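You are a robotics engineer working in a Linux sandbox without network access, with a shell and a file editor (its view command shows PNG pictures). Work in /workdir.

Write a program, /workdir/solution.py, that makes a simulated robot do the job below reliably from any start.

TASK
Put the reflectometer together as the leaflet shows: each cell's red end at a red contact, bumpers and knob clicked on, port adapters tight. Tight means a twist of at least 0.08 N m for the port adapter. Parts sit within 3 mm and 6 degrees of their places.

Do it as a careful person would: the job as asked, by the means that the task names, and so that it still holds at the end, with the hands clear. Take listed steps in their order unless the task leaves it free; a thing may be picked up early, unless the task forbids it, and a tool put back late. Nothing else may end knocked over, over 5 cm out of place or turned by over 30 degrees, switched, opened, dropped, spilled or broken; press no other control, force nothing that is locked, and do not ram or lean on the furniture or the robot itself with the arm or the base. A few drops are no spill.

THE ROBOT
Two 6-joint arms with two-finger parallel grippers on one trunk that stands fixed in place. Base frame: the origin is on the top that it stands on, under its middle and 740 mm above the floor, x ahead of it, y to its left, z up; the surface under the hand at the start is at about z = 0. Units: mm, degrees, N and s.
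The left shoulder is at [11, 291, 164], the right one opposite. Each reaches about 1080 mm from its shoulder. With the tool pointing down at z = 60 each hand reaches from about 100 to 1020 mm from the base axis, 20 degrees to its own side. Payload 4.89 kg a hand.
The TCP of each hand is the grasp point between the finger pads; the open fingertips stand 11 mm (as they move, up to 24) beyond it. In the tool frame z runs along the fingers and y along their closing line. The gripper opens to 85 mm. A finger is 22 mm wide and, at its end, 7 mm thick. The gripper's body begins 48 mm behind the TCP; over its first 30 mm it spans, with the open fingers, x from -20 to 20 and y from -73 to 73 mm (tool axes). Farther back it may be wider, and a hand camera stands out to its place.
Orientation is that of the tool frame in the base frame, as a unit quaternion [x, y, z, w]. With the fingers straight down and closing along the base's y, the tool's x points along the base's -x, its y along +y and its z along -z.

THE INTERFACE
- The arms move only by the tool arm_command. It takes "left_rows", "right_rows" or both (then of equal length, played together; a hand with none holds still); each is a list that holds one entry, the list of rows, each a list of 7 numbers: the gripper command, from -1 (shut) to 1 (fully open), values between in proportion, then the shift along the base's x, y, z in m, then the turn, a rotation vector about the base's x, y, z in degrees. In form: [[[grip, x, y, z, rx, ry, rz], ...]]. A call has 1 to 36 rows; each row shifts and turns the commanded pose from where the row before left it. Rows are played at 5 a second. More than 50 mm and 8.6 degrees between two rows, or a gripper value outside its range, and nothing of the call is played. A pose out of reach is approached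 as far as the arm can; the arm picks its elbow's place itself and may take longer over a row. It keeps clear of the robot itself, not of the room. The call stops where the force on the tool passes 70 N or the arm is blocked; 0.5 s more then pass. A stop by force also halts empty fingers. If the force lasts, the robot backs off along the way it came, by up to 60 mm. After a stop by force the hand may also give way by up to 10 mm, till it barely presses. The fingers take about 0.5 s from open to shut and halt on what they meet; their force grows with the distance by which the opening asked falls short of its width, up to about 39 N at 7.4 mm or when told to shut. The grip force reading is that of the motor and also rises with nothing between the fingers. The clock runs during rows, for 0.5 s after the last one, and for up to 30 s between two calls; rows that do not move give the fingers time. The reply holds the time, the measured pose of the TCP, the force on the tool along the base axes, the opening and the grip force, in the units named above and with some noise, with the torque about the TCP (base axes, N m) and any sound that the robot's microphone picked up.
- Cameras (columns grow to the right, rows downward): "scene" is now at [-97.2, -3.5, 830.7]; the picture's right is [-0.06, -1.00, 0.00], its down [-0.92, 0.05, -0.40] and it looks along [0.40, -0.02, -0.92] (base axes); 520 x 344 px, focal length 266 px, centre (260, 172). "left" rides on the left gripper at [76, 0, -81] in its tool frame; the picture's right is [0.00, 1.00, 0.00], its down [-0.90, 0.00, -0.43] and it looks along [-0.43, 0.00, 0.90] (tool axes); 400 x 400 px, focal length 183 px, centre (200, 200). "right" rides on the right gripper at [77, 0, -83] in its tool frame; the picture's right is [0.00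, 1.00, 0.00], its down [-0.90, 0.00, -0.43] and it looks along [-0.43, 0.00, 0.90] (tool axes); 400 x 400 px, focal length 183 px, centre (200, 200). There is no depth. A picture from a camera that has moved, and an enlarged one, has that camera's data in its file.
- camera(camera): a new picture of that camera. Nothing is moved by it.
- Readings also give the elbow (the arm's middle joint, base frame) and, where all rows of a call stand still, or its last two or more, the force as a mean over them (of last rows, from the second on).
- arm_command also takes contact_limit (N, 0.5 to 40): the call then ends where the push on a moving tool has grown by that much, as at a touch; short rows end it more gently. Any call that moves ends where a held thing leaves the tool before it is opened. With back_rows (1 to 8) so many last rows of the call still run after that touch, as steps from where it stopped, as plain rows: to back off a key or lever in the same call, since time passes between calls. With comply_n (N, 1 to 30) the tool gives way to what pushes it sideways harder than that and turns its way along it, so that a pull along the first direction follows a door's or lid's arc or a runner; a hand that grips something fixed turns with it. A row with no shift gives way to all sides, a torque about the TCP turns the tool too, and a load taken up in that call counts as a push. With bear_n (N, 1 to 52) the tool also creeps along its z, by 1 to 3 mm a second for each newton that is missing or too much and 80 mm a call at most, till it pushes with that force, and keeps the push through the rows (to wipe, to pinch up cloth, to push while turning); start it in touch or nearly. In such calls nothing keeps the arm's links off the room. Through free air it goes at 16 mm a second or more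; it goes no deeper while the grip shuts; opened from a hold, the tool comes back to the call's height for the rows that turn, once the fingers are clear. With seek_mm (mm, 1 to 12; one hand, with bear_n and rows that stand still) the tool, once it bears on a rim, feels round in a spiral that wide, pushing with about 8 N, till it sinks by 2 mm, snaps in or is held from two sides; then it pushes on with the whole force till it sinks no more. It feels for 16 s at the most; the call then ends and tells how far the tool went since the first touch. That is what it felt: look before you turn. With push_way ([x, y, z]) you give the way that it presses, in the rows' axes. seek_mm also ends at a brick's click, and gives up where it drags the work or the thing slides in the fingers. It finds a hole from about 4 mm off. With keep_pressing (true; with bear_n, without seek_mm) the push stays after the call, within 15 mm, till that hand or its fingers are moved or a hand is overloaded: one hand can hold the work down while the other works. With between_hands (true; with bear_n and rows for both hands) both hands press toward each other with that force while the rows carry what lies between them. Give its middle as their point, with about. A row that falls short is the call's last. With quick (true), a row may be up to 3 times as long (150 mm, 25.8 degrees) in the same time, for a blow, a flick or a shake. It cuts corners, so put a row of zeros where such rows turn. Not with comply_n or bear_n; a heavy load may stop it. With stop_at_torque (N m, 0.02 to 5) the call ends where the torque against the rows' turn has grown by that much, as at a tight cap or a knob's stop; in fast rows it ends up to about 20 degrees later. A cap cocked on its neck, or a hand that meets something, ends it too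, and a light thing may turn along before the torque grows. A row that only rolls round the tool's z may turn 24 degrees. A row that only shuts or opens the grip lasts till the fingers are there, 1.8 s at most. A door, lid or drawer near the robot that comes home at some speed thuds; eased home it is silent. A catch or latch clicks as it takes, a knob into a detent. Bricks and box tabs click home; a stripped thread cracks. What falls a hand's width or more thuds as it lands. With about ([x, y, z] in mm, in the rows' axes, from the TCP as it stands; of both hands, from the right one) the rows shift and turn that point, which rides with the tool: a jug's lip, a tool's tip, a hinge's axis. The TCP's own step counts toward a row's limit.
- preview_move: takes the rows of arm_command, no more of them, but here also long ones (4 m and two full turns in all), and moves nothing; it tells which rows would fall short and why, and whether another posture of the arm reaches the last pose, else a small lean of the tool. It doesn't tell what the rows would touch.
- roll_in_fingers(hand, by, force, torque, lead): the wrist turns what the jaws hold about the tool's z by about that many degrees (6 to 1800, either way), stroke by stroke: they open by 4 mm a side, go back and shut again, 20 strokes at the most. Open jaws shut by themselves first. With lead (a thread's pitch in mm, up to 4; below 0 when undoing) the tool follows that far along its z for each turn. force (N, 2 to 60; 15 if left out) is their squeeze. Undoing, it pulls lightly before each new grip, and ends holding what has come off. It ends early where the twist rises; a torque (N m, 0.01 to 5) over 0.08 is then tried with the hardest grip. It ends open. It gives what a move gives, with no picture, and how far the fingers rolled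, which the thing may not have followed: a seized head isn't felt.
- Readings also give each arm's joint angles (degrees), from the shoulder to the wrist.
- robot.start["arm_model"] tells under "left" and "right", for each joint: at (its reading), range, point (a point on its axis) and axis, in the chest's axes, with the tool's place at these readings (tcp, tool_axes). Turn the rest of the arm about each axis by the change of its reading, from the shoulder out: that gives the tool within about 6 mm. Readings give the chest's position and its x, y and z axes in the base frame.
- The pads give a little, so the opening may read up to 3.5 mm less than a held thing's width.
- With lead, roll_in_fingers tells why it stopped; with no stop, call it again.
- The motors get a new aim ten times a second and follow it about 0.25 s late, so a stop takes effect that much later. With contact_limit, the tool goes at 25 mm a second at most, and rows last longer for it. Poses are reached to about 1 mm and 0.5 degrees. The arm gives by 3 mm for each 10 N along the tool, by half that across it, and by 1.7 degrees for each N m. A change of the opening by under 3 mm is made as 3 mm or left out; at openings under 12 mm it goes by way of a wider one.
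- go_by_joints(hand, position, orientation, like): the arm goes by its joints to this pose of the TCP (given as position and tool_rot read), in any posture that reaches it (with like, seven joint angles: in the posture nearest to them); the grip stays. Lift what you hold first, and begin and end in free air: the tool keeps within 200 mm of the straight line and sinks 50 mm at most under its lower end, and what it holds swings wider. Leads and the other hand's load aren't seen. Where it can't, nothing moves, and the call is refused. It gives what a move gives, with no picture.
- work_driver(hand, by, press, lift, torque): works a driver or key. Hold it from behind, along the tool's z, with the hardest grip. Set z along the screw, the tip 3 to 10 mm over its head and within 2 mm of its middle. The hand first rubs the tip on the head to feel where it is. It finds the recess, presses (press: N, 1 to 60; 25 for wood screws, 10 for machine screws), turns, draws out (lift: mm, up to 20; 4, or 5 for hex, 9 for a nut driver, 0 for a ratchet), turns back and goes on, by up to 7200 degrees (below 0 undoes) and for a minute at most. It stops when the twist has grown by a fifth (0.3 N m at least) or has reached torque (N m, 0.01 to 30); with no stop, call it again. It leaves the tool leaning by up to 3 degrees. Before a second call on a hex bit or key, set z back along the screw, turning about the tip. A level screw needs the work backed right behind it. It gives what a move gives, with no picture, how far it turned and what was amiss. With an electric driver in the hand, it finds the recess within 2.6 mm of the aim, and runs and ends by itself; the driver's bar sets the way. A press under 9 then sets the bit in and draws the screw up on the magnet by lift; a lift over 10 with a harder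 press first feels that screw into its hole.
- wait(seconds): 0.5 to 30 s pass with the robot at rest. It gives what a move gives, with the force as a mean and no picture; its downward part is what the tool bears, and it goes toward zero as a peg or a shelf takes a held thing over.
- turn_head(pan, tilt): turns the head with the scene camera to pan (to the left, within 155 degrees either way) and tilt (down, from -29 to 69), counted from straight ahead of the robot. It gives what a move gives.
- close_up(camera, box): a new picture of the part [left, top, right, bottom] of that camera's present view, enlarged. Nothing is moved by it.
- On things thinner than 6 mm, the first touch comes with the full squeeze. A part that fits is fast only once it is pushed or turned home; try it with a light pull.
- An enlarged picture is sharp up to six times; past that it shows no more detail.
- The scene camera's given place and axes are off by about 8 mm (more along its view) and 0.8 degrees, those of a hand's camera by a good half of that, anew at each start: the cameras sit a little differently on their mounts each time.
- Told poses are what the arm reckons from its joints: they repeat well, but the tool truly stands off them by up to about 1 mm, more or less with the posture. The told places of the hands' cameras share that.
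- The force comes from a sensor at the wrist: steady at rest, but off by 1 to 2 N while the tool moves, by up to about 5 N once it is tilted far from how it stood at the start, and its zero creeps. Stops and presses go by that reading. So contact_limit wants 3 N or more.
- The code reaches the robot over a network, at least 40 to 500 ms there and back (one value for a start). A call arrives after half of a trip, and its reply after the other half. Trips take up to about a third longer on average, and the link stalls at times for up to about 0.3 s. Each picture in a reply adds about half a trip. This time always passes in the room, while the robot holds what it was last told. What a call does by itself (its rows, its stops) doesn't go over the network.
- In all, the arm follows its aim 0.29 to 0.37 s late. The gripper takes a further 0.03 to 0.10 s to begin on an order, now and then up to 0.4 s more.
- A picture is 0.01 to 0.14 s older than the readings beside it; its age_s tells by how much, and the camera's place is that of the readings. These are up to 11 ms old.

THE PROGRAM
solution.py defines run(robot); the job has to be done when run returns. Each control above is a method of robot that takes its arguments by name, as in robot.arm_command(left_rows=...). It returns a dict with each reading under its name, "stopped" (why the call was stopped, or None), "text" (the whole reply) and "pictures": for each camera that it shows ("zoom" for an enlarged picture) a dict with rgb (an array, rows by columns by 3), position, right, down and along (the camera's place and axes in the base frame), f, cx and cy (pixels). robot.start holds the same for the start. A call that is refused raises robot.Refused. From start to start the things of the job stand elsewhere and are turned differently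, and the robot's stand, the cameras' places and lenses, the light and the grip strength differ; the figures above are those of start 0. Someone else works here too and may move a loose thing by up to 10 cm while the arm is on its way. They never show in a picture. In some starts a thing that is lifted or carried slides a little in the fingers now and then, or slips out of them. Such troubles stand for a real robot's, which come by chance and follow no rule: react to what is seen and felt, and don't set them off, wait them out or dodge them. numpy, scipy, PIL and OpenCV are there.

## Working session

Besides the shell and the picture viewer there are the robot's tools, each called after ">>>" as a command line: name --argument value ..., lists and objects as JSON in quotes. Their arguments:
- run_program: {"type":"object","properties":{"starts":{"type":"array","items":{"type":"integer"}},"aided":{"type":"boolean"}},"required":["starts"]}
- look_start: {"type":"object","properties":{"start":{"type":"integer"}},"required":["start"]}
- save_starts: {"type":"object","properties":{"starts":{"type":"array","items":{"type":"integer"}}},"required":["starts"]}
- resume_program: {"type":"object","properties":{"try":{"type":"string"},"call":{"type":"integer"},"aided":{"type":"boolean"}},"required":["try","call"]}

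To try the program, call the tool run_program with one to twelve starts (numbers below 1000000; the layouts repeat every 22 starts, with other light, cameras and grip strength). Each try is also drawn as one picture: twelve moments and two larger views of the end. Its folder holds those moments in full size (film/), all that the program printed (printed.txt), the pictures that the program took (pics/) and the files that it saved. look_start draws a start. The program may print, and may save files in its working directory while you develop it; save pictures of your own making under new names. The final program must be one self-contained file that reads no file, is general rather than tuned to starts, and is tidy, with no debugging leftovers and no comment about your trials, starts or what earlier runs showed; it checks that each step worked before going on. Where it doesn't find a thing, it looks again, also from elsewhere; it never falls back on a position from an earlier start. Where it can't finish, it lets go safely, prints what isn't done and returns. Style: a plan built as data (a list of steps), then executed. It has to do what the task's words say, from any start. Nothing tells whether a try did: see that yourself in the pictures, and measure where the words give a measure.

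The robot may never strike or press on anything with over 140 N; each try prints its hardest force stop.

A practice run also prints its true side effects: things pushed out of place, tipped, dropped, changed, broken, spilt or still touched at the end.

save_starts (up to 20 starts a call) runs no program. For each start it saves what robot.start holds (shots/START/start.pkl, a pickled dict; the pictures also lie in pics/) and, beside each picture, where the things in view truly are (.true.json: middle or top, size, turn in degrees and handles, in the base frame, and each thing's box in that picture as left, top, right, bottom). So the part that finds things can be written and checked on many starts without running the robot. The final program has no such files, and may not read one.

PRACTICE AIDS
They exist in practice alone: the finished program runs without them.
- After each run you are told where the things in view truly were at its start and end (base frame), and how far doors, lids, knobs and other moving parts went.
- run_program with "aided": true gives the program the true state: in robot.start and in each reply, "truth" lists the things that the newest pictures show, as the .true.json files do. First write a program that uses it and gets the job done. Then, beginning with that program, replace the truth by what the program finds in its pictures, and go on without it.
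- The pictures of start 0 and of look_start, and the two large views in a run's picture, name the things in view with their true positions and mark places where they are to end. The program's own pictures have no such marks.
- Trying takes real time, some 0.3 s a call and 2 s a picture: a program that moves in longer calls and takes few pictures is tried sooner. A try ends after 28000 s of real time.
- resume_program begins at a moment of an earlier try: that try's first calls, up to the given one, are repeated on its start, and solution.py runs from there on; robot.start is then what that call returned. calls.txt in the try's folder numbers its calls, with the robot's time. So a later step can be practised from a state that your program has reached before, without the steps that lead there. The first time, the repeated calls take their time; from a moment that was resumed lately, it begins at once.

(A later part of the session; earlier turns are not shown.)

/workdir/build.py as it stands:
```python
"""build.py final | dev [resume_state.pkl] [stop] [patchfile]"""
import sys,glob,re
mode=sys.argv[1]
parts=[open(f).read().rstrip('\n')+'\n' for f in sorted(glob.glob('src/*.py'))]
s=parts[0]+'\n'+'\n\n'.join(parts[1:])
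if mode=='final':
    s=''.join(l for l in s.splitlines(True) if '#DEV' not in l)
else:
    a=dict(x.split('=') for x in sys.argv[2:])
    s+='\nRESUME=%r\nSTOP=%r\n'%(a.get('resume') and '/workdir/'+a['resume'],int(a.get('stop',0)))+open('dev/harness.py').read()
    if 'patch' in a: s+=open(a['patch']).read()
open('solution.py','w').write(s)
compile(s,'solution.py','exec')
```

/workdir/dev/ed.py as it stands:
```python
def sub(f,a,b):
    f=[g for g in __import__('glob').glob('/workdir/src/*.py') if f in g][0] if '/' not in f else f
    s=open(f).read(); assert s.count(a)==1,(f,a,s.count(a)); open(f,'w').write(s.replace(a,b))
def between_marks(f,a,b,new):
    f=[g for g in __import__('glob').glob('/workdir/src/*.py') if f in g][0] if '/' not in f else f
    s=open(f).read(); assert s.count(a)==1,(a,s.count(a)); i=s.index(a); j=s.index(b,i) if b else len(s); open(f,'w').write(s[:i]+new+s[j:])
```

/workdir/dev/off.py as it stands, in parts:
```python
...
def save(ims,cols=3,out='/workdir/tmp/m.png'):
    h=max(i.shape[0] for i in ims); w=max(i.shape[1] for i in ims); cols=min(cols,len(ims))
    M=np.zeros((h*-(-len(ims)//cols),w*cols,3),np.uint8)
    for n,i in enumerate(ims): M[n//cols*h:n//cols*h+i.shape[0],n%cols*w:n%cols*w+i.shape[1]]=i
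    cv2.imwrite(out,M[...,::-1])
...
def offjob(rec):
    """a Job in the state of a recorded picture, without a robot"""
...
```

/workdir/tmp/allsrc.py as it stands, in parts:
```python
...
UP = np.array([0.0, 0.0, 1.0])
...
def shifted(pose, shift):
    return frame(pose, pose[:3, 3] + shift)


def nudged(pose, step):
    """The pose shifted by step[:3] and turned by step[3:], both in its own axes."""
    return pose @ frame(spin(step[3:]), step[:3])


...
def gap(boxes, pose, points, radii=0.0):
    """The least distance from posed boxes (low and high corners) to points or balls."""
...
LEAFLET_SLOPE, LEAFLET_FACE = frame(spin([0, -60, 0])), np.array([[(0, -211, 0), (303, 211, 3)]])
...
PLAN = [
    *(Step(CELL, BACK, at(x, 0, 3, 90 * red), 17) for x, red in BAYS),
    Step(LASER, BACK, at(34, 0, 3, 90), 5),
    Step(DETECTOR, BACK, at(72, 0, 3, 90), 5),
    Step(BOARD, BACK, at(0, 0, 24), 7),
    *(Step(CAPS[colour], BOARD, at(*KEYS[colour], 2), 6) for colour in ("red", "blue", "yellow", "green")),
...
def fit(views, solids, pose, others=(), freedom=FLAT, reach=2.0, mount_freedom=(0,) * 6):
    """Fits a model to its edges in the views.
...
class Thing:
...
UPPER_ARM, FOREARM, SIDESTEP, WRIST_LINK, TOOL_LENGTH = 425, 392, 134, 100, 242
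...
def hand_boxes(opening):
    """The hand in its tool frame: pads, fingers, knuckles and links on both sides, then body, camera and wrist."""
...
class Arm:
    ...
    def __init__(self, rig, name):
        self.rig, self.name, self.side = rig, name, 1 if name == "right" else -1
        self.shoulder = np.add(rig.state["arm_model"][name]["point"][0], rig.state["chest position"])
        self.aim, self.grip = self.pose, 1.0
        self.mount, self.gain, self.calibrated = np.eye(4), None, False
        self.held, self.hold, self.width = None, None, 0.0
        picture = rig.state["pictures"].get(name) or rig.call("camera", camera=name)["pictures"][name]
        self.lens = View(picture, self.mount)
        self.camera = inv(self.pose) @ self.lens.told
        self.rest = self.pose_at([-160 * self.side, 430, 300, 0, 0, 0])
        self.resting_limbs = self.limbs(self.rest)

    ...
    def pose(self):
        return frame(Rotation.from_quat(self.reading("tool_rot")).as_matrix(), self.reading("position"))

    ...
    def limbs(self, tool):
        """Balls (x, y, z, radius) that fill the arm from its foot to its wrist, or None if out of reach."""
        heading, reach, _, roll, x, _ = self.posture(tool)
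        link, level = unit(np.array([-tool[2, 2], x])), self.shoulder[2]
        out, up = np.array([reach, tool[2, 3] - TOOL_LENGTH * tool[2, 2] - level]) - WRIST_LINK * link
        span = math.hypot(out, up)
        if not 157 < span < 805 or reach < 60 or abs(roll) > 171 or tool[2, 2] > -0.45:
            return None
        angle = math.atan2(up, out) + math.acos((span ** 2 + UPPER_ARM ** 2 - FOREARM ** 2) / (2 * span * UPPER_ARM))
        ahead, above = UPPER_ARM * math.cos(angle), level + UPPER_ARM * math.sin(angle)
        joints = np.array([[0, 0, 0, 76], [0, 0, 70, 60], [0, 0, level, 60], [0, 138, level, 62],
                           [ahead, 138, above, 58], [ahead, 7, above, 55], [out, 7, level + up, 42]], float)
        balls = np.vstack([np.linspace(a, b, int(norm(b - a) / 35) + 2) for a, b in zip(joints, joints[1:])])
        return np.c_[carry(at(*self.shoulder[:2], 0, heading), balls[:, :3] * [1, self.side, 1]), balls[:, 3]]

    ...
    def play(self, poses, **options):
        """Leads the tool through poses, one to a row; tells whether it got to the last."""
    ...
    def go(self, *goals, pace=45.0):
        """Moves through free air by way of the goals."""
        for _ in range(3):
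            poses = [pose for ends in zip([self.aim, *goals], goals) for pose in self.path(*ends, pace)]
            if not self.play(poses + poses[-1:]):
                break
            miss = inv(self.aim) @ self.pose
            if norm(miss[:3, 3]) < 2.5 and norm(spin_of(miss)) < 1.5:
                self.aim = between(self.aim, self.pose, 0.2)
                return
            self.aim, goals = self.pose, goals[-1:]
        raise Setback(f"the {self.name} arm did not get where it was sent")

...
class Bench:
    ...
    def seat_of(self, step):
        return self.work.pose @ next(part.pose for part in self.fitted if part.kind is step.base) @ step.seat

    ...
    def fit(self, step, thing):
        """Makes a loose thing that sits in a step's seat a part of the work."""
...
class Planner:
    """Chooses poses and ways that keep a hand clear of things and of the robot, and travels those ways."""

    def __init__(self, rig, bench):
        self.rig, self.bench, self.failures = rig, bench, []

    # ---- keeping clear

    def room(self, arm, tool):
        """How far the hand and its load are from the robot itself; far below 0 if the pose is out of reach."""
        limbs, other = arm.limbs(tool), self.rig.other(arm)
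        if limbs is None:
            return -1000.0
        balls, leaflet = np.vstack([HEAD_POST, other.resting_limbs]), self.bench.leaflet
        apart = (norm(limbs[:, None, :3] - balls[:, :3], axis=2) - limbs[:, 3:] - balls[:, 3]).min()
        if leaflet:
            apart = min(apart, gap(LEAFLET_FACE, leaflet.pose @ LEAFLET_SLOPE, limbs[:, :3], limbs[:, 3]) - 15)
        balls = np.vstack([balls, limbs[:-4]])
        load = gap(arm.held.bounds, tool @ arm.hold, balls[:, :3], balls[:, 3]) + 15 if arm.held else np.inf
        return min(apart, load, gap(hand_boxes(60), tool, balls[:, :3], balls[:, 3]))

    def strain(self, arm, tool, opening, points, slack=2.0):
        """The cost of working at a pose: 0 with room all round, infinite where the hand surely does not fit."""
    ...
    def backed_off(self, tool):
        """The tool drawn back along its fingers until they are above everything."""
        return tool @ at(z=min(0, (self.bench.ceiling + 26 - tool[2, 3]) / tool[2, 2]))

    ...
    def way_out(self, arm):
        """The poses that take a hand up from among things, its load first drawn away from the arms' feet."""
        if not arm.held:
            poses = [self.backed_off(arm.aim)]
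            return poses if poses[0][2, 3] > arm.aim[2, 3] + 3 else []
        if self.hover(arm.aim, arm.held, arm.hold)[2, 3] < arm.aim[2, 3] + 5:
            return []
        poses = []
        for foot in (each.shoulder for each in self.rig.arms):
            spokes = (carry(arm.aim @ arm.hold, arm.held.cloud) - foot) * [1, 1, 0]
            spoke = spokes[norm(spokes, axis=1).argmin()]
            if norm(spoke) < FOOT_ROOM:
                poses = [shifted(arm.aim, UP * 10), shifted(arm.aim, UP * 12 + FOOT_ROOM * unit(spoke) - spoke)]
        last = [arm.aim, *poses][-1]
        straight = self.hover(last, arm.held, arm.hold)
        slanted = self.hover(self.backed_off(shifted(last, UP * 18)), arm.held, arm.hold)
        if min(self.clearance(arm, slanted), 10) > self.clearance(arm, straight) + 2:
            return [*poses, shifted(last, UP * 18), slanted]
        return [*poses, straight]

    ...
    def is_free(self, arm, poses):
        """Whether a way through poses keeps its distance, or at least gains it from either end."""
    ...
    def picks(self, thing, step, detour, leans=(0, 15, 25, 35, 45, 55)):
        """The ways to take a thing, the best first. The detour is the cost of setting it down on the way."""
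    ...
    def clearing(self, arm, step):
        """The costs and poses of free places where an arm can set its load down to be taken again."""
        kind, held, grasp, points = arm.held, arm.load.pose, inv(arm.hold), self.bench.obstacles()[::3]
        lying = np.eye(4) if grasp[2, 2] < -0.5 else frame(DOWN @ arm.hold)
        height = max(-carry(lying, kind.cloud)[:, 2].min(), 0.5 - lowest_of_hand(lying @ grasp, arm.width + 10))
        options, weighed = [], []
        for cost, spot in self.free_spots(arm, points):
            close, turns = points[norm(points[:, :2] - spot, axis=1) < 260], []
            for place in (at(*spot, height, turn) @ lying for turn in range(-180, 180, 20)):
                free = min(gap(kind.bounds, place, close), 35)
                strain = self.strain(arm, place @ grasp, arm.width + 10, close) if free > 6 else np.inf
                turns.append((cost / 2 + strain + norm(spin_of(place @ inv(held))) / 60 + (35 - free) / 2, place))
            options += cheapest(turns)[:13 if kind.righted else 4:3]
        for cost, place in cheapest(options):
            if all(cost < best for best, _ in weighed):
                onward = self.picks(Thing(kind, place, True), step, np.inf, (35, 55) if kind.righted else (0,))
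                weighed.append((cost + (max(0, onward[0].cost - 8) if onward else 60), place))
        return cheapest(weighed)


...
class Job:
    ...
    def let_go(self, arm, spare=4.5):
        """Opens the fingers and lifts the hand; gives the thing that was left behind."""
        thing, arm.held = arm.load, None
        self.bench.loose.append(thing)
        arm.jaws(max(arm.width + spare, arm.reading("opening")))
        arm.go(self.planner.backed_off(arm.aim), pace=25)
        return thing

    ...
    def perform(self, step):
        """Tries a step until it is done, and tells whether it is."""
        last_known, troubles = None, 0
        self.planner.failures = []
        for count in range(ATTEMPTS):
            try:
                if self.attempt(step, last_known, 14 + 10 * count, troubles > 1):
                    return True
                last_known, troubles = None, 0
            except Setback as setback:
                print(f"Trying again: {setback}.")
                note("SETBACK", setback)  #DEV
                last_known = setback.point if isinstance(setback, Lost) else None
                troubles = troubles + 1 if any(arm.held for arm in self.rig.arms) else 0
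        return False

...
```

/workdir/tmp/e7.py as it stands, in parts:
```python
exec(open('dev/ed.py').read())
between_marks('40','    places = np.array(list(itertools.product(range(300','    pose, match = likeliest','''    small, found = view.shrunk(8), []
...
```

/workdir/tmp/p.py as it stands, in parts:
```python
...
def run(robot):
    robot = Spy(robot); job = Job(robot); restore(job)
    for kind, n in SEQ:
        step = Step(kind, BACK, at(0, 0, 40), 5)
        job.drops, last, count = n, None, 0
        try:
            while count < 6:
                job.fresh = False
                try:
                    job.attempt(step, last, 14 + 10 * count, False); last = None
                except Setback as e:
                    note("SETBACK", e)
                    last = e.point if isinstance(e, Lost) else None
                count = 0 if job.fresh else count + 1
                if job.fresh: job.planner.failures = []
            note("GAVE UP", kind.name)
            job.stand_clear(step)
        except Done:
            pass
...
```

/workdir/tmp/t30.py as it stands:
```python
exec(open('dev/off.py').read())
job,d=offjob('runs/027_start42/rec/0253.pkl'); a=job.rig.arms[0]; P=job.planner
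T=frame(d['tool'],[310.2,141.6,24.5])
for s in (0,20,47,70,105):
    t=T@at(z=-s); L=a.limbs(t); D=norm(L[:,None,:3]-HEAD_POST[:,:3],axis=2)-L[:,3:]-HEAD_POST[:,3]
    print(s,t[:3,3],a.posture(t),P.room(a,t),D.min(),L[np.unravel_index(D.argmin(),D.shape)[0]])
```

```bash
cd /workdir && cat > tmp/e.py <<'E'
exec(open('dev/ed.py').read())
sub('10','''def nudged(''','''def apart(a, b):
    """A distance between two poses, in which ten degrees count as about 25 mm."""
    return norm((a - b) * [100, 100, 100, 1])


def nudged(''')
sub('50','''        joints = np.array([[0, 0, 0, 76], [0, 0, 70, 60], [0, 0, level, 60], [0, 138, level, 62],
                           [ahead, 138, above, 58], [ahead, 7, above, 55], [out, 7, level + up, 42]], float)
''','''        joints = np.array([[0, 0, 0, 76], [0, 0, 70, 60], [0, 0, level, 60], [0, 138, level, 62],
                           [ahead, 138, above, 58], [ahead, 7, above, 55],
                           [out, 7, level + up, 42], [out, SIDESTEP, level + up, 50]], float)
''')
sub('50','''            if not self.play(poses + poses[-1:]):
                break
''','''            if not self.play(poses + poses[-1:]):
                reached = np.argmin([apart(pose, self.pose) for pose in poses])
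                self.barred += [pose for pose in poses[reached + 1:] if apart(pose, self.pose) > 25][:1]
                break
''')
sub('50','"""Moves through free air by way of the goals."""','"""Moves through free air by way of the goals, and notes where that way turns out to be barred."""')
sub('50','self.aim, self.grip = self.pose, 1.0','self.aim, self.grip, self.barred = self.pose, 1.0, []')
sub('55','''        apart = (norm(limbs[:, None, :3] - balls[:, :3], axis=2) - limbs[:, 3:] - balls[:, 3]).min()
        if leaflet:
            apart = min(apart, gap(LEAFLET_FACE, leaflet.pose @ LEAFLET_SLOPE, limbs[:, :3], limbs[:, 3]) - 15)
        balls = np.vstack([balls, limbs[:-4]])
        load = gap(arm.held.bounds, tool @ arm.hold, balls[:, :3], balls[:, 3]) + 15 if arm.held else np.inf
        return min(apart, load, gap(hand_boxes(60), tool, balls[:, :3], balls[:, 3]))
''','''        gaps = [(norm(limbs[:, None, :3] - balls[:, :3], axis=2) - limbs[:, 3:] - balls[:, 3]).min()]
        gaps += [apart(tool, barred) - 20 for barred in arm.barred]
        if leaflet:
            gaps.append(gap(LEAFLET_FACE, leaflet.pose @ LEAFLET_SLOPE, limbs[:, :3], limbs[:, 3]) - 15)
        balls = np.vstack([balls, limbs[:-9]])
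        if arm.held:
            gaps.append(gap(arm.held.bounds, tool @ arm.hold, balls[:, :3], balls[:, 3]) + 15)
        return min(*gaps, gap(hand_boxes(60), tool, balls[:, :3], balls[:, 3]))
''')
sub('55','''            poses = [self.backed_off(arm.aim)]
            return poses if poses[0][2, 3] > arm.aim[2, 3] + 3 else []
''','''            slanted = self.backed_off(arm.aim)
            rise = (slanted - arm.aim)[2, 3]
            best = max(slanted, shifted(arm.aim, UP * rise), key=lambda pose: self.is_free(arm, [arm.aim, pose]))
            return [best] if rise > 3 else []
''')
sub('55','''                strain = self.strain(arm, place @ grasp, arm.width + 10, close) if free > 6 else np.inf
''','''                strain = self.strain(arm, place @ grasp, arm.width + 10, close) if free > 6 else np.inf
                if strain < np.inf:
                    strain += self.strain(arm, self.backed_off(place @ grasp), arm.width + 10, ())
''')
sub('60','''        arm.go(self.planner.backed_off(arm.aim), pace=25)
''','''        for pose in self.planner.way_out(arm):
            arm.go(pose, pace=25)
''')
sub('55','''    # ---- keeping clear
''','''    def forget_failures(self):
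        self.failures = []
        for arm in self.rig.arms:
            arm.barred = []

    # ---- keeping clear
''')
sub('60','        self.planner.failures = []\n','        self.planner.forget_failures()\n')
E
python3 tmp/e.py && python3 tmp/t30.py; head -40 tmp/t5.py
```

```text
0 [310.2 141.6  24.5] [ 70.96 546.95  24.5  121.25   0.27  -0.77] 28.631687258006508 28.631687258006508 [ 82.06  55.35 119.78  50.  ]
20 [293.78 141.53  35.92] [ 72.6  545.57  35.92 118.88   0.25  -0.78] 17.298082148808987 17.298082148808987 [ 67.69  53.2  134.13  50.  ]
47 [271.62 141.43  51.34] [ 74.83 544.48  51.34 115.53   0.22  -0.79] 1.871703744935644 1.871703744935644 [ 48.5   50.42 153.81  50.  ]
70 [252.73 141.35  64.47] [ 76.76 544.27  64.47 112.55   0.19  -0.8 ] -10.334746584191066 -10.334746584191066 [ 32.34  48.21 170.84  50.  ]
105 [224.   141.23  84.45] [ 79.71 545.2   84.45 107.79   0.15  -0.81] -25.231503111699425 -25.231503111699425 [  8.06  45.21 197.2   50.  ]
exec(open('dev/off.py').read())
s3=open('tmp/t3.py').read()
exec(s3[s3.index('def mosaic'):s3.index('def rect')])
_note=note
def note(*a): pass
class Mock:
    class Refused(Exception): pass
    def __init__(s,n): s.start=pickle.load(open(f'shots/{n%22}/start.pkl','rb'))
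for s in eval(sys.argv[1]):
    job=Job(Mock(s)); b=job.bench
    f=f'tmp/survey_{s}.pkl'
    if not os.path.exists(f):
        S=pickle.load(open(f'runs/007_start{s}/shots.pkl','rb'));m=mosaic(S);v=View(m,np.eye(4));v=View(m,np.eye(4),white_balance(v))
        ch=Chart(v,WORK_AREA);b.leaflet=Thing(LEAFLET,find_leaflet(ch));sh=find_shell(ch,BACK);b.work=Thing(BACK,at(*sh[:2,3],0,yaw_of(sh)))
        job.scout.list_loose(ch,LOOSE); pickle.dump(_state(job),open(f,'wb'))
    load_state(job,pickle.load(open(f,'rb')))
    for a in job.rig.arms: a.aim=a.rest
    out=[];t0=time.time()
    for st in PLAN:
        c=[t for t in b.loose if t.kind is st.kind]
        if c:
            t=c[0];t.seen_close=True;P=job.planner.picks(t,st)
            if not P: out.append(st.kind.name[:6]+' NONE@%d,%d'%tuple(t.pose[:2,3]))
            elif P[0].cost>16 or P[0].lean or not P[0].direct:
                p=P[0];out.append('%s@%d,%d %s l%d %s c%.0f'%(st.kind.name[:6],*t.pose[:2,3],p.arm.name[0],p.lean,'D' if p.direct else 'I',p.cost))
                if not p.direct:
                    a=p.arm;b.loose.remove(t);a.held,a.hold,a.width,a.aim=t.kind,inv(p.grasp),p.grip.width,t.pose@p.grasp
                    job.rig.state[a.name+'_position']=a.aim[:3,3];job.rig.state[a.name+'_tool_rot']=Rotation.from_matrix(a.aim[:3,:3]).as_quat()
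                    C=job.planner.clearing(a,st);out[-1]+=' ->'+(_fmt(C[0][1])+'%.0f'%C[0][0] if C else 'NOWHERE');a.held=None;a.aim=a.rest;b.loose.append(t)
        else:
            t=Thing(st.kind,np.eye(4));b.loose.append(t)
        t.pose=b.seat_of(st);b.fit(st,t)
    print(s,'%.0fs'%(time.time()-t0),'; '.join(out),flush=True)
```

```bash
cd /workdir && cat > tmp/t31.py <<'E'
"""planning regression over recorded layouts"""
exec(open('dev/off.py').read())
import multiprocessing as mp
def note(*a): pass
F={}
for f in sorted(glob.glob('runs/0[1-9]*/state_02.pkl')): F[int(f.split('start')[1].split('/')[0])%22]=f
def do(f):
    job,d=offjob(f); b=job.bench
    for a in job.rig.arms: a.aim=a.rest
    out=[];t0=time.time()
    for st in PLAN[1:]:
        c=[t for t in b.loose if t.kind is st.kind]
        if c:
            t=c[0];t.seen_close=True;P=job.planner.picks(t,st,14)
            if not P: out.append(st.kind.name[:6]+' NONE@%d,%d'%tuple(t.pose[:2,3]))
            elif P[0].cost>24 or not P[0].direct:
                p=P[0];out.append('%s@%d,%d %s %s c%.0f'%(st.kind.name[:6],*t.pose[:2,3],p.arm.name[0],'D' if p.direct else 'I',p.cost))
                if not p.direct:
                    a=p.arm;b.loose.remove(t);a.held,a.hold,a.width,a.aim=t.kind,p.hold,p.grip.width,t.pose@p.grasp
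                    job.rig.state[a.name+'_position']=a.aim[:3,3];job.rig.state[a.name+'_tool_rot']=Rotation.from_matrix(a.aim[:3,:3]).as_quat()
                    C=job.planner.clearing(a,st);out[-1]+=' ->'+('%.0f'%C[0][0] if C else 'NOWHERE');a.held=None;a.aim=a.rest;b.loose.append(t)
        else:
            t=Thing(st.kind,np.eye(4));b.loose.append(t)
        t.pose=b.seat_of(st);b.fit(st,t)
    return '%s %.0fs %s'%(f[5:16],time.time()-t0,'; '.join(out))
with mp.Pool(2) as P:
    for s in P.imap(do,[F[k] for k in sorted(F)]): print(s,flush=True)
E
timeout 570 python3 tmp/t31.py; cat tmp/drop.py > tmp/p.py; echo 'RNG=np.random.default_rng(2); LEAN=(40,62); HEIGHT=(45,85); SEQ=[(CAPS["red"],3),(CAPS["blue"],3),(KNOB,3),(BUMPER,3)]' >> tmp/p.py; sed -i 's/job.planner.failures = \[\]/job.planner.forget_failures()/' tmp/p.py tmp/drop.py; python3 build.py dev resume=runs/025_start42/state_02.pkl patch=tmp/p.py
```

```text
025_start22 14s laser @169,-322 l D c27; blue k@254,-469 r I c31 ->5; yellow@293,-405 l D c31; jog kn@232,-380 l D c31
025_start23 11s 
025_start46 12s 
025_start25 20s red ke@204,-545 r I c31 ->6; jog kn@249,-414 r I c32 ->5
025_start48 11s 
025_start27 16s jog kn@251,-429 r I c32 ->4
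025_start28 18s cell@181,-428 r I c49 ->8; blue k@171,-493 r I c38 ->8; port a@309,-434 r I c31 ->5
025_start51 17s yellow@179,-418 r I c42 ->5
025_start30 9s port a NONE@16,-362
025_start53 12s 
023_start10 11s laser @60,-286 l D c36
022_start11 13s 
022_start12 16s yellow@247,-396 r I c32 ->4; front @271,374 r D c26
023_start13 11s green @281,-531 r I c31 ->5
023_start14 13s 
023_start15 15s green @266,-412 r I c32 ->4
023_start16 13s 
025_start39 12s jog kn@295,-383 l D c29
023_start18 12s 
023_start19 10s 
025_start42 15s cell@264,-232 r I c30 ->6; red ke@219,-376 l D c33
023_start21 12s blue k@292,-338 l D c24
```

>>> resume_program --try "025_start42" --call 50

```text
start 42: the program ran to its end; ended at 1253 s after 533 calls; force stops 0; side effects: none; picture: runs/028_start42/film.png
truly, at the start (base frame, mm): back shell middle [231.0, 13.0, 22.0], turned -5.0 degrees; banded cell middle [207.0, -112.0, 9.0], turned 73.0 degrees; banded cell middle [265.0, -233.0, 15.0], turned 175.0 degrees; banded cell middle [124.0, -130.0, 9.0], turned 8.0 degrees; laser module middle [532.0, -305.0, 9.0], turned 111.0 degrees; detector module middle [501.0, -421.0, 9.0], turned 146.0 degrees; keypad board middle [411.0, 337.0, 29.0], turned 81.0 degrees; display module middle [435.0, -143.0, 6.0], turned 174.0 degrees; blue key cap middle [439.0, -78.0, 10.0], turned 164.0 degrees; front shell middle [227.0, 282.0, 14.0], turned -104.0 degrees; jog knob middle [356.0, -345.0, 7.0], turned 173.0 degrees; port adapter middle [452.0, -230.0, 10.0], turned 67.0 degrees; port adapter middle [381.0, -206.0, 10.0], turned 118.0 degrees; corner bumper middle [387.0, 76.0, 8.0], turned 126.0 degrees; corner bumper middle [419.0, 130.0, 8.0], turned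 67.0 degrees; corner bumper middle [399.0, -12.0, 8.0], turned -159.0 degrees
truly, at the end (base frame, mm): back shell middle [231.0, 13.0, 22.0], turned -5.0 degrees; banded cell middle [165.0, 19.0, 12.0], turned -5.0 degrees; banded cell middle [265.0, -233.0, 15.0], turned 175.0 degrees; banded cell middle [124.0, -130.0, 9.0], turned 8.0 degrees; laser module middle [532.0, -305.0, 9.0], turned 111.0 degrees; detector module middle [501.0, -421.0, 9.0], turned 146.0 degrees; keypad board middle [411.0, 337.0, 29.0], turned 81.0 degrees; display module middle [435.0, -143.0, 6.0], turned 174.0 degrees; front shell middle [227.0, 283.0, 14.0], turned -104.0 degrees; corner bumper middle [449.0, 199.0, 8.0], turned -130.0 degrees; board rest middle [385.0, 304.0, 8.0], turned -87.0 degrees; leaflet middle [604.0, -10.0, 133.0], turned -90.0 degrees; cell rest middle [255.0, -195.0, 8.0], turned -90.0 degrees
```

```bash
cd /workdir; ./dl 028
```

```text
sighted <219.4 -377.4 0.0 y135.0 t0.0> 0.91 @0010 | pick  left grip(0,0,y0,w14) lie 0 True 28.53 | again <219.4 -377.6 -0.3 y135.0 t0.0> 0.92 @0012 | RECOVERED t 168.20 | in hand 0.91 76 @0016 
DROPPED red key cap 45.76 77.57 <330.0 140.0 0.0 y140.0 t0.0> | spots 1 | examined 1 <352.1 98.6 -0.0 y106.7 t0.0> m1.07 @0028 | sighted <352.6 98.8 0.0 y106.6 t0.0> 0.75 @0033 | pick  left grip(0,0,y0,w16.5) lie 1 False 0.66 | again <352.5 99.4 -0.5 y106.8 t3.4> 0.99 @0036 | set down at <330.0 140.0 0.0 y-140.0 t0.0> | in hand 0.37 75 @0042 | sighted <330.6 140.6 1.4 y-140.0 t0.2> 0.67 @0050 | pick  left grip(0,0,y0,w14) lie 0 True 0.08 | again <330.7 140.3 -0.0 y-140.0 t0.2> 0.95 @0053 | RECOVERED t 247.30 | in hand 0.81 79 @0057 
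DROPPED red key cap 42.02 74.14 <330.0 140.0 0.0 y-140.0 t0.0> | spots 2 | examined 2 <352.0 156.0 0.0 y0.0 t0.0> m1.17 @0069 | sighted <351.5 156.7 0.0 y0.0 t0.0> 1.00 @0074 | pick  left grip(0,0,y0,w18.4) lie 2 False 0.40 | again <351.3 156.6 1.3 y0.0 t0.3> 0.93 @0077 | set down at <330.0 140.0 0.0 y-0.0 t0.0> | in hand 0.98 40 @0083 | sighted <329.1 141.4 0.1 y-2.5 t0.0> 0.84 @0090 | pick  left grip(0,0,y0,w16.5) lie 1 False 0.35 | again <329.7 141.6 -0.5 y-2.3 t3.3> 0.97 @0093 | set down at <330.0 140.0 0.0 y-0.0 t0.0> | in hand 0.12 66 @0099 | SETBACK something is in the way where the red key cap was to be set down | RECOVERED t 345.00 | in hand 0.79 73 @0102 
DROPPED red key cap 44.13 56.00 <290.0 120.0 7.9 y40.0 t60.9> | spots 3 | examined 1 <255.0 131.7 0.1 y-64.6 t2.8> m0.92 @0114 | sighted <254.5 131.7 0.0 y-64.7 t0.0> 0.75 @0120 | pick  left grip(0,0,y0,w16.5) lie 1 False 0.48 | again <255.0 131.4 -0.5 y-64.4 t3.1> 0.98 @0123 | set down at <330.0 140.0 0.0 y-100.0 t0.0> | in hand 0.23 73 @0129 | sighted <329.1 140.5 2.8 y-99.8 t0.0> 0.67 @0137 | pick  left grip(0,0,y0,w14) lie 0 True 0.13 | again <329.2 140.1 0.5 y-99.8 t0.0> 0.95 @0140 | RECOVERED t 427.00 | in hand 0.75 71 @0144 | set down at <330.0 140.0 0.0 y-100.0 t0.0> | in hand 0.75 81 @0147 | sighted <438.9 -77.1 0.0 y180.0 t0.0> 0.67 @0154 | pick  left grip(0,0,y0,w14) lie 0 True 2.59 | again <438.9 -77.2 0.9 y180.0 t0.0> 0.98 @0157 | RECOVERED t 456.50 | in hand 0.75 80 @0161 
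DROPPED blue key cap 53.93 72.32 <450.0 60.0 0.0 y-180.0 t0.0> | spots 1 | examined 1 <401.6 53.8 -0.0 y-20.4 t0.0> m1.08 @0173 | sighted <401.7 53.8 -0.0 y-20.4 t0.0> 0.70 @0178 | pick  left grip(0,0,y0,w16.5) lie 1 False 26.40 | again <401.9 53.9 -0.6 y-20.3 t0.8> 0.81 @0181 | SETBACK the fingers met something on their way down to the blue key cap | sighted <401.5 54.2 0.0 y-20.4 t0.0> 0.72 @0186 | pick  left grip(0,0,y0,w16.5) lie 1 False 49.80 | again <401.6 54.0 -1.8 y-20.1 t1.3> 0.94 @0189 | set down at <450.0 60.0 0.0 y-100.0 t0.0> | in hand 0.32 78 @0196 | sighted <449.4 61.9 -1.5 y-97.2 t0.2> 0.70 @0203 | pick  left grip(0,0,y0,w16.5) lie 1 False 0.61 | again <449.8 61.3 -0.5 y-97.2 t3.2> 0.97 @0206 | set down at <450.0 60.0 0.0 y-80.0 t0.0> | in hand 0.22 69 @0212 | sighted <448.2 59.0 2.9 y-79.8 t0.2> 0.71 @0220 | pick  left grip(0,0,y0,w14) lie 0 True 0.13 | again <448.7 59.3 0.7 y-79.8 t0.2> 0.97 @0223 | RECOVERED t 597.50 | in hand 0.83 81 @0227 
DROPPED blue key cap 48.62 58.84 <450.0 60.0 0.0 y-80.0 t0.0> | spots 2 | examined 0 <439.0 0.7 -0.0 y-0.0 t0.0> m0.96 @0239 | sighted <439.3 0.9 0.0 y-0.0 t0.0> 0.65 @0244 | pick  left grip(0,0,y0,w14) lie 0 True 8.76 | again <439.1 0.8 0.5 y-0.0 t0.0> 0.95 @0247 | RECOVERED t 640.90 | in hand 0.92 66 @0251 
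DROPPED blue key cap 51.24 76.02 <450.0 60.0 0.0 y-0.0 t0.0> | spots 1 | examined 1 <447.9 123.1 0.0 y105.8 t0.0> m0.94 @0264 | sighted <447.2 123.5 0.0 y105.9 t0.0> 0.72 @0269 | pick  left grip(0,0,y0,w16.5) lie 1 False 50.13 | again <447.4 124.1 -0.4 y106.0 t3.9> 0.87 @0272 | SETBACK the fingers met something on their way down to the blue key cap | sighted <447.5 122.6 0.0 y106.2 t0.0> 0.71 @0280 | pick  right grip(0,0,y0,w16.5) lie 1 False 63.71 | again <447.1 123.1 -0.8 y106.5 t3.8> 0.90 @0283 | set down at <450.0 60.0 0.0 y80.0 t0.0> | in hand 0.72 77 @0289 | sighted <450.7 60.8 0.0 y78.2 t0.3> 0.75 @0299 | pick  left grip(0,0,y0,w16.5) lie 1 False 0.73 | again <450.7 61.3 -0.5 y78.4 t3.3> 0.98 @0302 | set down at <450.0 60.0 0.4 y80.0 t0.0> | in hand 0.48 81 @0308 | sighted <450.3 56.3 -2.5 y80.0 t0.3> 0.78 @0316 | pick  left grip(0,0,y0,w14) lie 0 True 0.05 | again <449.8 56.6 0.3 y80.0 t0.3> 0.94 @0319 | RECOVERED t 825.80 | in hand 0.90 77 @0323 | set down at <450.0 60.0 0.0 y80.0 t0.0> | in hand 0.91 66 @0326 | sighted <355.4 -344.9 0.0 y90.0 t0.0> 0.92 @0335 | pick  right grip(0,0,y0,w23.6) lie 0 True 0.02 | again <355.4 -344.8 -0.5 y90.0 t0.0> 0.70 @0338 | RECOVERED t 871.10 | in hand 0.76 90 @0342 
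DROPPED jog knob 58.68 61.26 <370.0 -340.0 0.0 y80.0 t0.0> | spots 2 |  none, best fallen? 1 <499.61 -416.62 3.80 y56.58 t1.33> 0.51 1.00 0.46 |  none, best fallen? 1 <500.41 -412.51 4.97 y-122.59 t5.43> 0.76 1.00 0.56 | sighted <484.8 -394.8 0.0 y36.3 t0.0> 0.00 @0372 | SETBACK the jog knob does not lie as it seemed to | spots 2 |  none, best fallen? 1 <456.50 -570.82 -0.00 y-0.15 t0.01> 0.31 1.00 0.51 flat |  none, best fallen? 1 <493.49 -424.47 13.87 y56.44 t3.41> 0.53 1.00 0.38 | NOT FOUND | sighted <385.9 76.6 0.0 y180.0 t0.0> 0.89 @0397 | pick  left grip(0,0,y0,w24) lie 0 True 0.00 | again <385.8 76.5 -0.3 y180.0 t0.0> 0.84 @0400 | RECOVERED t 1005.20 | in hand 0.76 67 @0404 
DROPPED corner bumper 51.36 79.48 <170.0 140.0 0.0 y-180.0 t0.0> | spots 2 | examined 0 <101.7 102.3 0.0 y0.0 t0.0> m1.17 @0416 | sighted <101.7 102.8 0.0 y0.0 t0.0> 0.92 @0421 | pick  left grip(0,0,y0,w24) lie 0 True 0.20 | again <101.6 102.7 0.6 y0.0 t0.0> 0.90 @0424 | RECOVERED t 1048.40 | in hand 0.79 63 @0428 
DROPPED corner bumper 58.25 72.70 <170.0 140.0 0.0 y-0.0 t0.0> | spots 2 | examined 2 <199.7 139.9 -0.0 y0.0 t0.0> m1.20 @0440 | sighted <199.4 140.1 0.0 y0.0 t0.0> 1.00 @0445 | pick  left grip(0,0,y-90,w24) lie 2 False 0.01 | again <199.2 140.1 -1.1 y0.0 t0.3> 0.99 @0448 | set down at <370.0 180.0 0.0 y120.0 t0.0> | in hand 0.88 40 @0454 | sighted <368.2 178.2 0.0 y120.3 t0.1> 0.66 @0461 | pick  left grip(0,0,y-90,w24) lie 1 False 0.02 | again <369.3 179.0 -0.7 y120.3 t3.8> 0.92 @0464 | set down at <450.0 200.0 0.0 y100.0 t0.0> | in hand 0.09 34 @0470 | sighted <445.0 199.9 -1.2 y99.8 t0.2> 0.87 @0478 | pick  left grip(0,0,y0,w24) lie 0 True 0.10 | again <444.9 199.7 -0.3 y99.8 t0.2> 0.90 @0481 | RECOVERED t 1158.20 | in hand 0.83 63 @0485 
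DROPPED corner bumper 42.22 73.08 <450.0 200.0 0.0 y100.0 t0.0> | spots 1 | examined 1 <509.6 234.5 -0.0 y-67.0 t0.0> m1.17 @0497 | sighted <509.7 234.5 0.0 y-66.9 t0.0> 0.85 @0502 | pick  left grip(0,0,y-90,w24) lie 1 False 37.04 | again <509.8 234.5 -0.7 y-66.9 t0.0> 0.88 @0505 | set down at <450.0 200.0 0.0 y160.0 t0.0> | in hand 0.77 48 @0512 | sighted <448.4 198.6 -0.6 y160.1 t0.2> 0.88 @0519 | pick  left grip(0,0,y0,w24) lie 0 True 0.22 | again <448.5 198.6 0.4 y160.1 t0.2> 0.90 @0522 | RECOVERED t 1237.80 | in hand 0.75 61 @0526 | set down at <450.0 200.0 0.0 y160.0 t0.0> | in hand 0.66 65 @0529
```

```bash
cd /workdir && cat pix; ls runs/028_start42/rec | awk '$1>="0345" && $1<="0394"' | tr '\n' ' '; grep -n 'spots' runs/028_start42/log.txt | sed -n '7,8p'; grep -A3 'DROPPED jog' runs/028_start42/log.txt | cut -c1-200; grep -B3 'DROPPED jog' runs/028_start42/log.txt | cut -c1-200
```

```text
#!/bin/bash
# pix 'runglob' 'pattern' cols scale [max]
fs=""; rm -f /workdir/tmp/m.png
for d in $(ls -d /workdir/runs/$1*); do for n in $(grep -A1 -E "$2" $d/log.txt | grep -o "fit/[0-9b]*" | head -${5:-99}); do fs="$fs $d/$n.jpg"; done; done
echo $fs | sed 's#/workdir/runs/##g; s#/fit/#:#g; s#.jpg##g; s#_start#s#g'
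python3 /workdir/mont.py /workdir/tmp/m.png $3 $4 $fs
0351.pkl 0354.pkl 0356.pkl 0359.pkl 0361.pkl 0369.pkl 0372.pkl 0375.pkl 0378.pkl 0380.pkl 0383.pkl 0385.pkl 0393.pkl 596:spots [488.19 -408.32 12.00] [503.69 -419.46 12.00]
699:spots [469.50 -570.00 12.00] [499.85 -417.23 12.00]
DROPPED jog knob 58.68 61.26 <370.00 -340.00 0.00 y80.00 t0.00>
SETBACK dropped on purpose
    #349 preview every row is in reach
    #350 t890/854 r 18  [395.4, -325.5, 209.1] F [0.0, -0.2, -0.3] Tz 0.00 o 85.20 0.00  {'hardest press of base, trunk or arm so far': '69 N', 'stops so far': 1}
    #346 t882/847 r 5  [380.3, -327.3, 70.5] F [-2.6, -0.7, 4.6] Tz 0.24 o 23.50 29.60  {'hardest press of base, trunk or arm so far': '69 N', 'stops so far': 1}
    #347 t884/848 r 1  [380.4, -327.3, 70.6] F [-2.6, -0.8, 4.7] Tz 0.23 o 48.80 0.10  {'hardest press of base, trunk or arm so far': '69 N', 'stops so far': 1}
    #348 t886/850 r 5  [380.2, -326.7, 111.4] F [-2.8, -0.8, 3.8] Tz 0.23 o 48.80 0.10  {'hardest press of base, trunk or arm so far': '69 N', 'stops so far': 1}
DROPPED jog knob 58.68 61.26 <370.00 -340.00 0.00 y80.00 t0.00>
```

```bash
cd /workdir && n=$(grep -n 'hardest press' runs/028_start42/log.txt | head -1 | cut -d: -f1); sed -n "$((n-8)),$((n+3))p" runs/028_start42/log.txt | cut -c1-400; grep -B3 'met something' runs/028_start42/log.txt | tail -4 | cut -c1-400; grep -l 'hardest press' runs/*/log.txt
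```

```text
    #97 preview every row is in reach
set down at <330.00 140.00 0.00 y-0.00 t0.00>
    #98 t338/247 l 29  [310.1, 140.6, 86.0] F [-2.4, 0.1, -1.2] Tz -0.02 o 13.50 30.50  
in hand red key cap 0.12 66 [0.31 0.27 0.06] [0.00 0.00 0.00]
      shown fit/0099
slid? 0.77 71 [2.38 -0.67 1.28] [-0.01 -5.93 -0.00]
      shown fit/0099b
    #100 t341/251 l 5  [306.8, 139.8, 82.5] F [-3.3, 0.6, -1.0] Tz -0.08 o 13.50 29.80  
    #101 t345/257 l 12 {'contact_limit': 5} [305.1, 141.0, 44.6] F [-2.5, -0.1, -1.0] Tz 0.00 o 13.50 30.70 stopped in row 12 (left hand): the arm was blocked (forearm on something outside); the commanded pose is now the measured one {'the left forearm leant on something, up to 72 N': '', 'hardest press of base, trunk or arm so far': '69 N', 'stops so far': 1}
SETBACK something is in the way where the red key cap was to be set down
RECOVERED red key cap t 345.00
in hand red key cap 0.79 73 [-0.44 -0.31 -0.09] [0.00 0.00 0.00]
      shown fit/0272
    #273 t688/636 l 12 {'contact_limit': 5} [455.9, 92.3, 46.8] F [-2.0, 0.9, -0.2] Tz -0.14 o 25.50 0.10  {'hardest press of base, trunk or arm so far': '69 N', 'stops so far': 1}
    #274 t691/639 l 10 {'contact_limit': 4} [451.1, 110.3, 27.7] F [-1.8, 0.6, 1.2] Tz -0.17 o 25.50 0.10 stopped in row 10 (left hand): the force on the tool changed by as much as was asked; the commanded pose now lies on the row's line, as far along as the tool got {'hardest press of base, trunk or arm so far': '69 N', 'stops so far': 1}
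SETBACK the fingers met something on their way down to the blue key cap
runs/017_start26/log.txt
runs/028_start42/log.txt
```

```bash
cd /workdir && cat > tmp/rv.py <<'E'
"""rv.py run cols scale n n n : shows recorded pictures"""
exec(open('/workdir/dev/off.py').read())
r=glob.glob('/workdir/runs/'+sys.argv[1]+'*')[0]; ims=[]
for n in sys.argv[4:]:
    v,d=load(r+'/rec/%04d.pkl'%int(n)); k=float(sys.argv[3])/v.rgb.shape[1]
    ims.append(cv2.resize((255*(np.clip(v.rgb,0,255)/255)**.8).astype(np.uint8),None,fx=k,fy=k,interpolation=cv2.INTER_AREA))
save(ims,int(sys.argv[2]))
E
python3 tmp/rv.py 028 3 400 351 354 372 375 378 383
```

```text
(no output)
```

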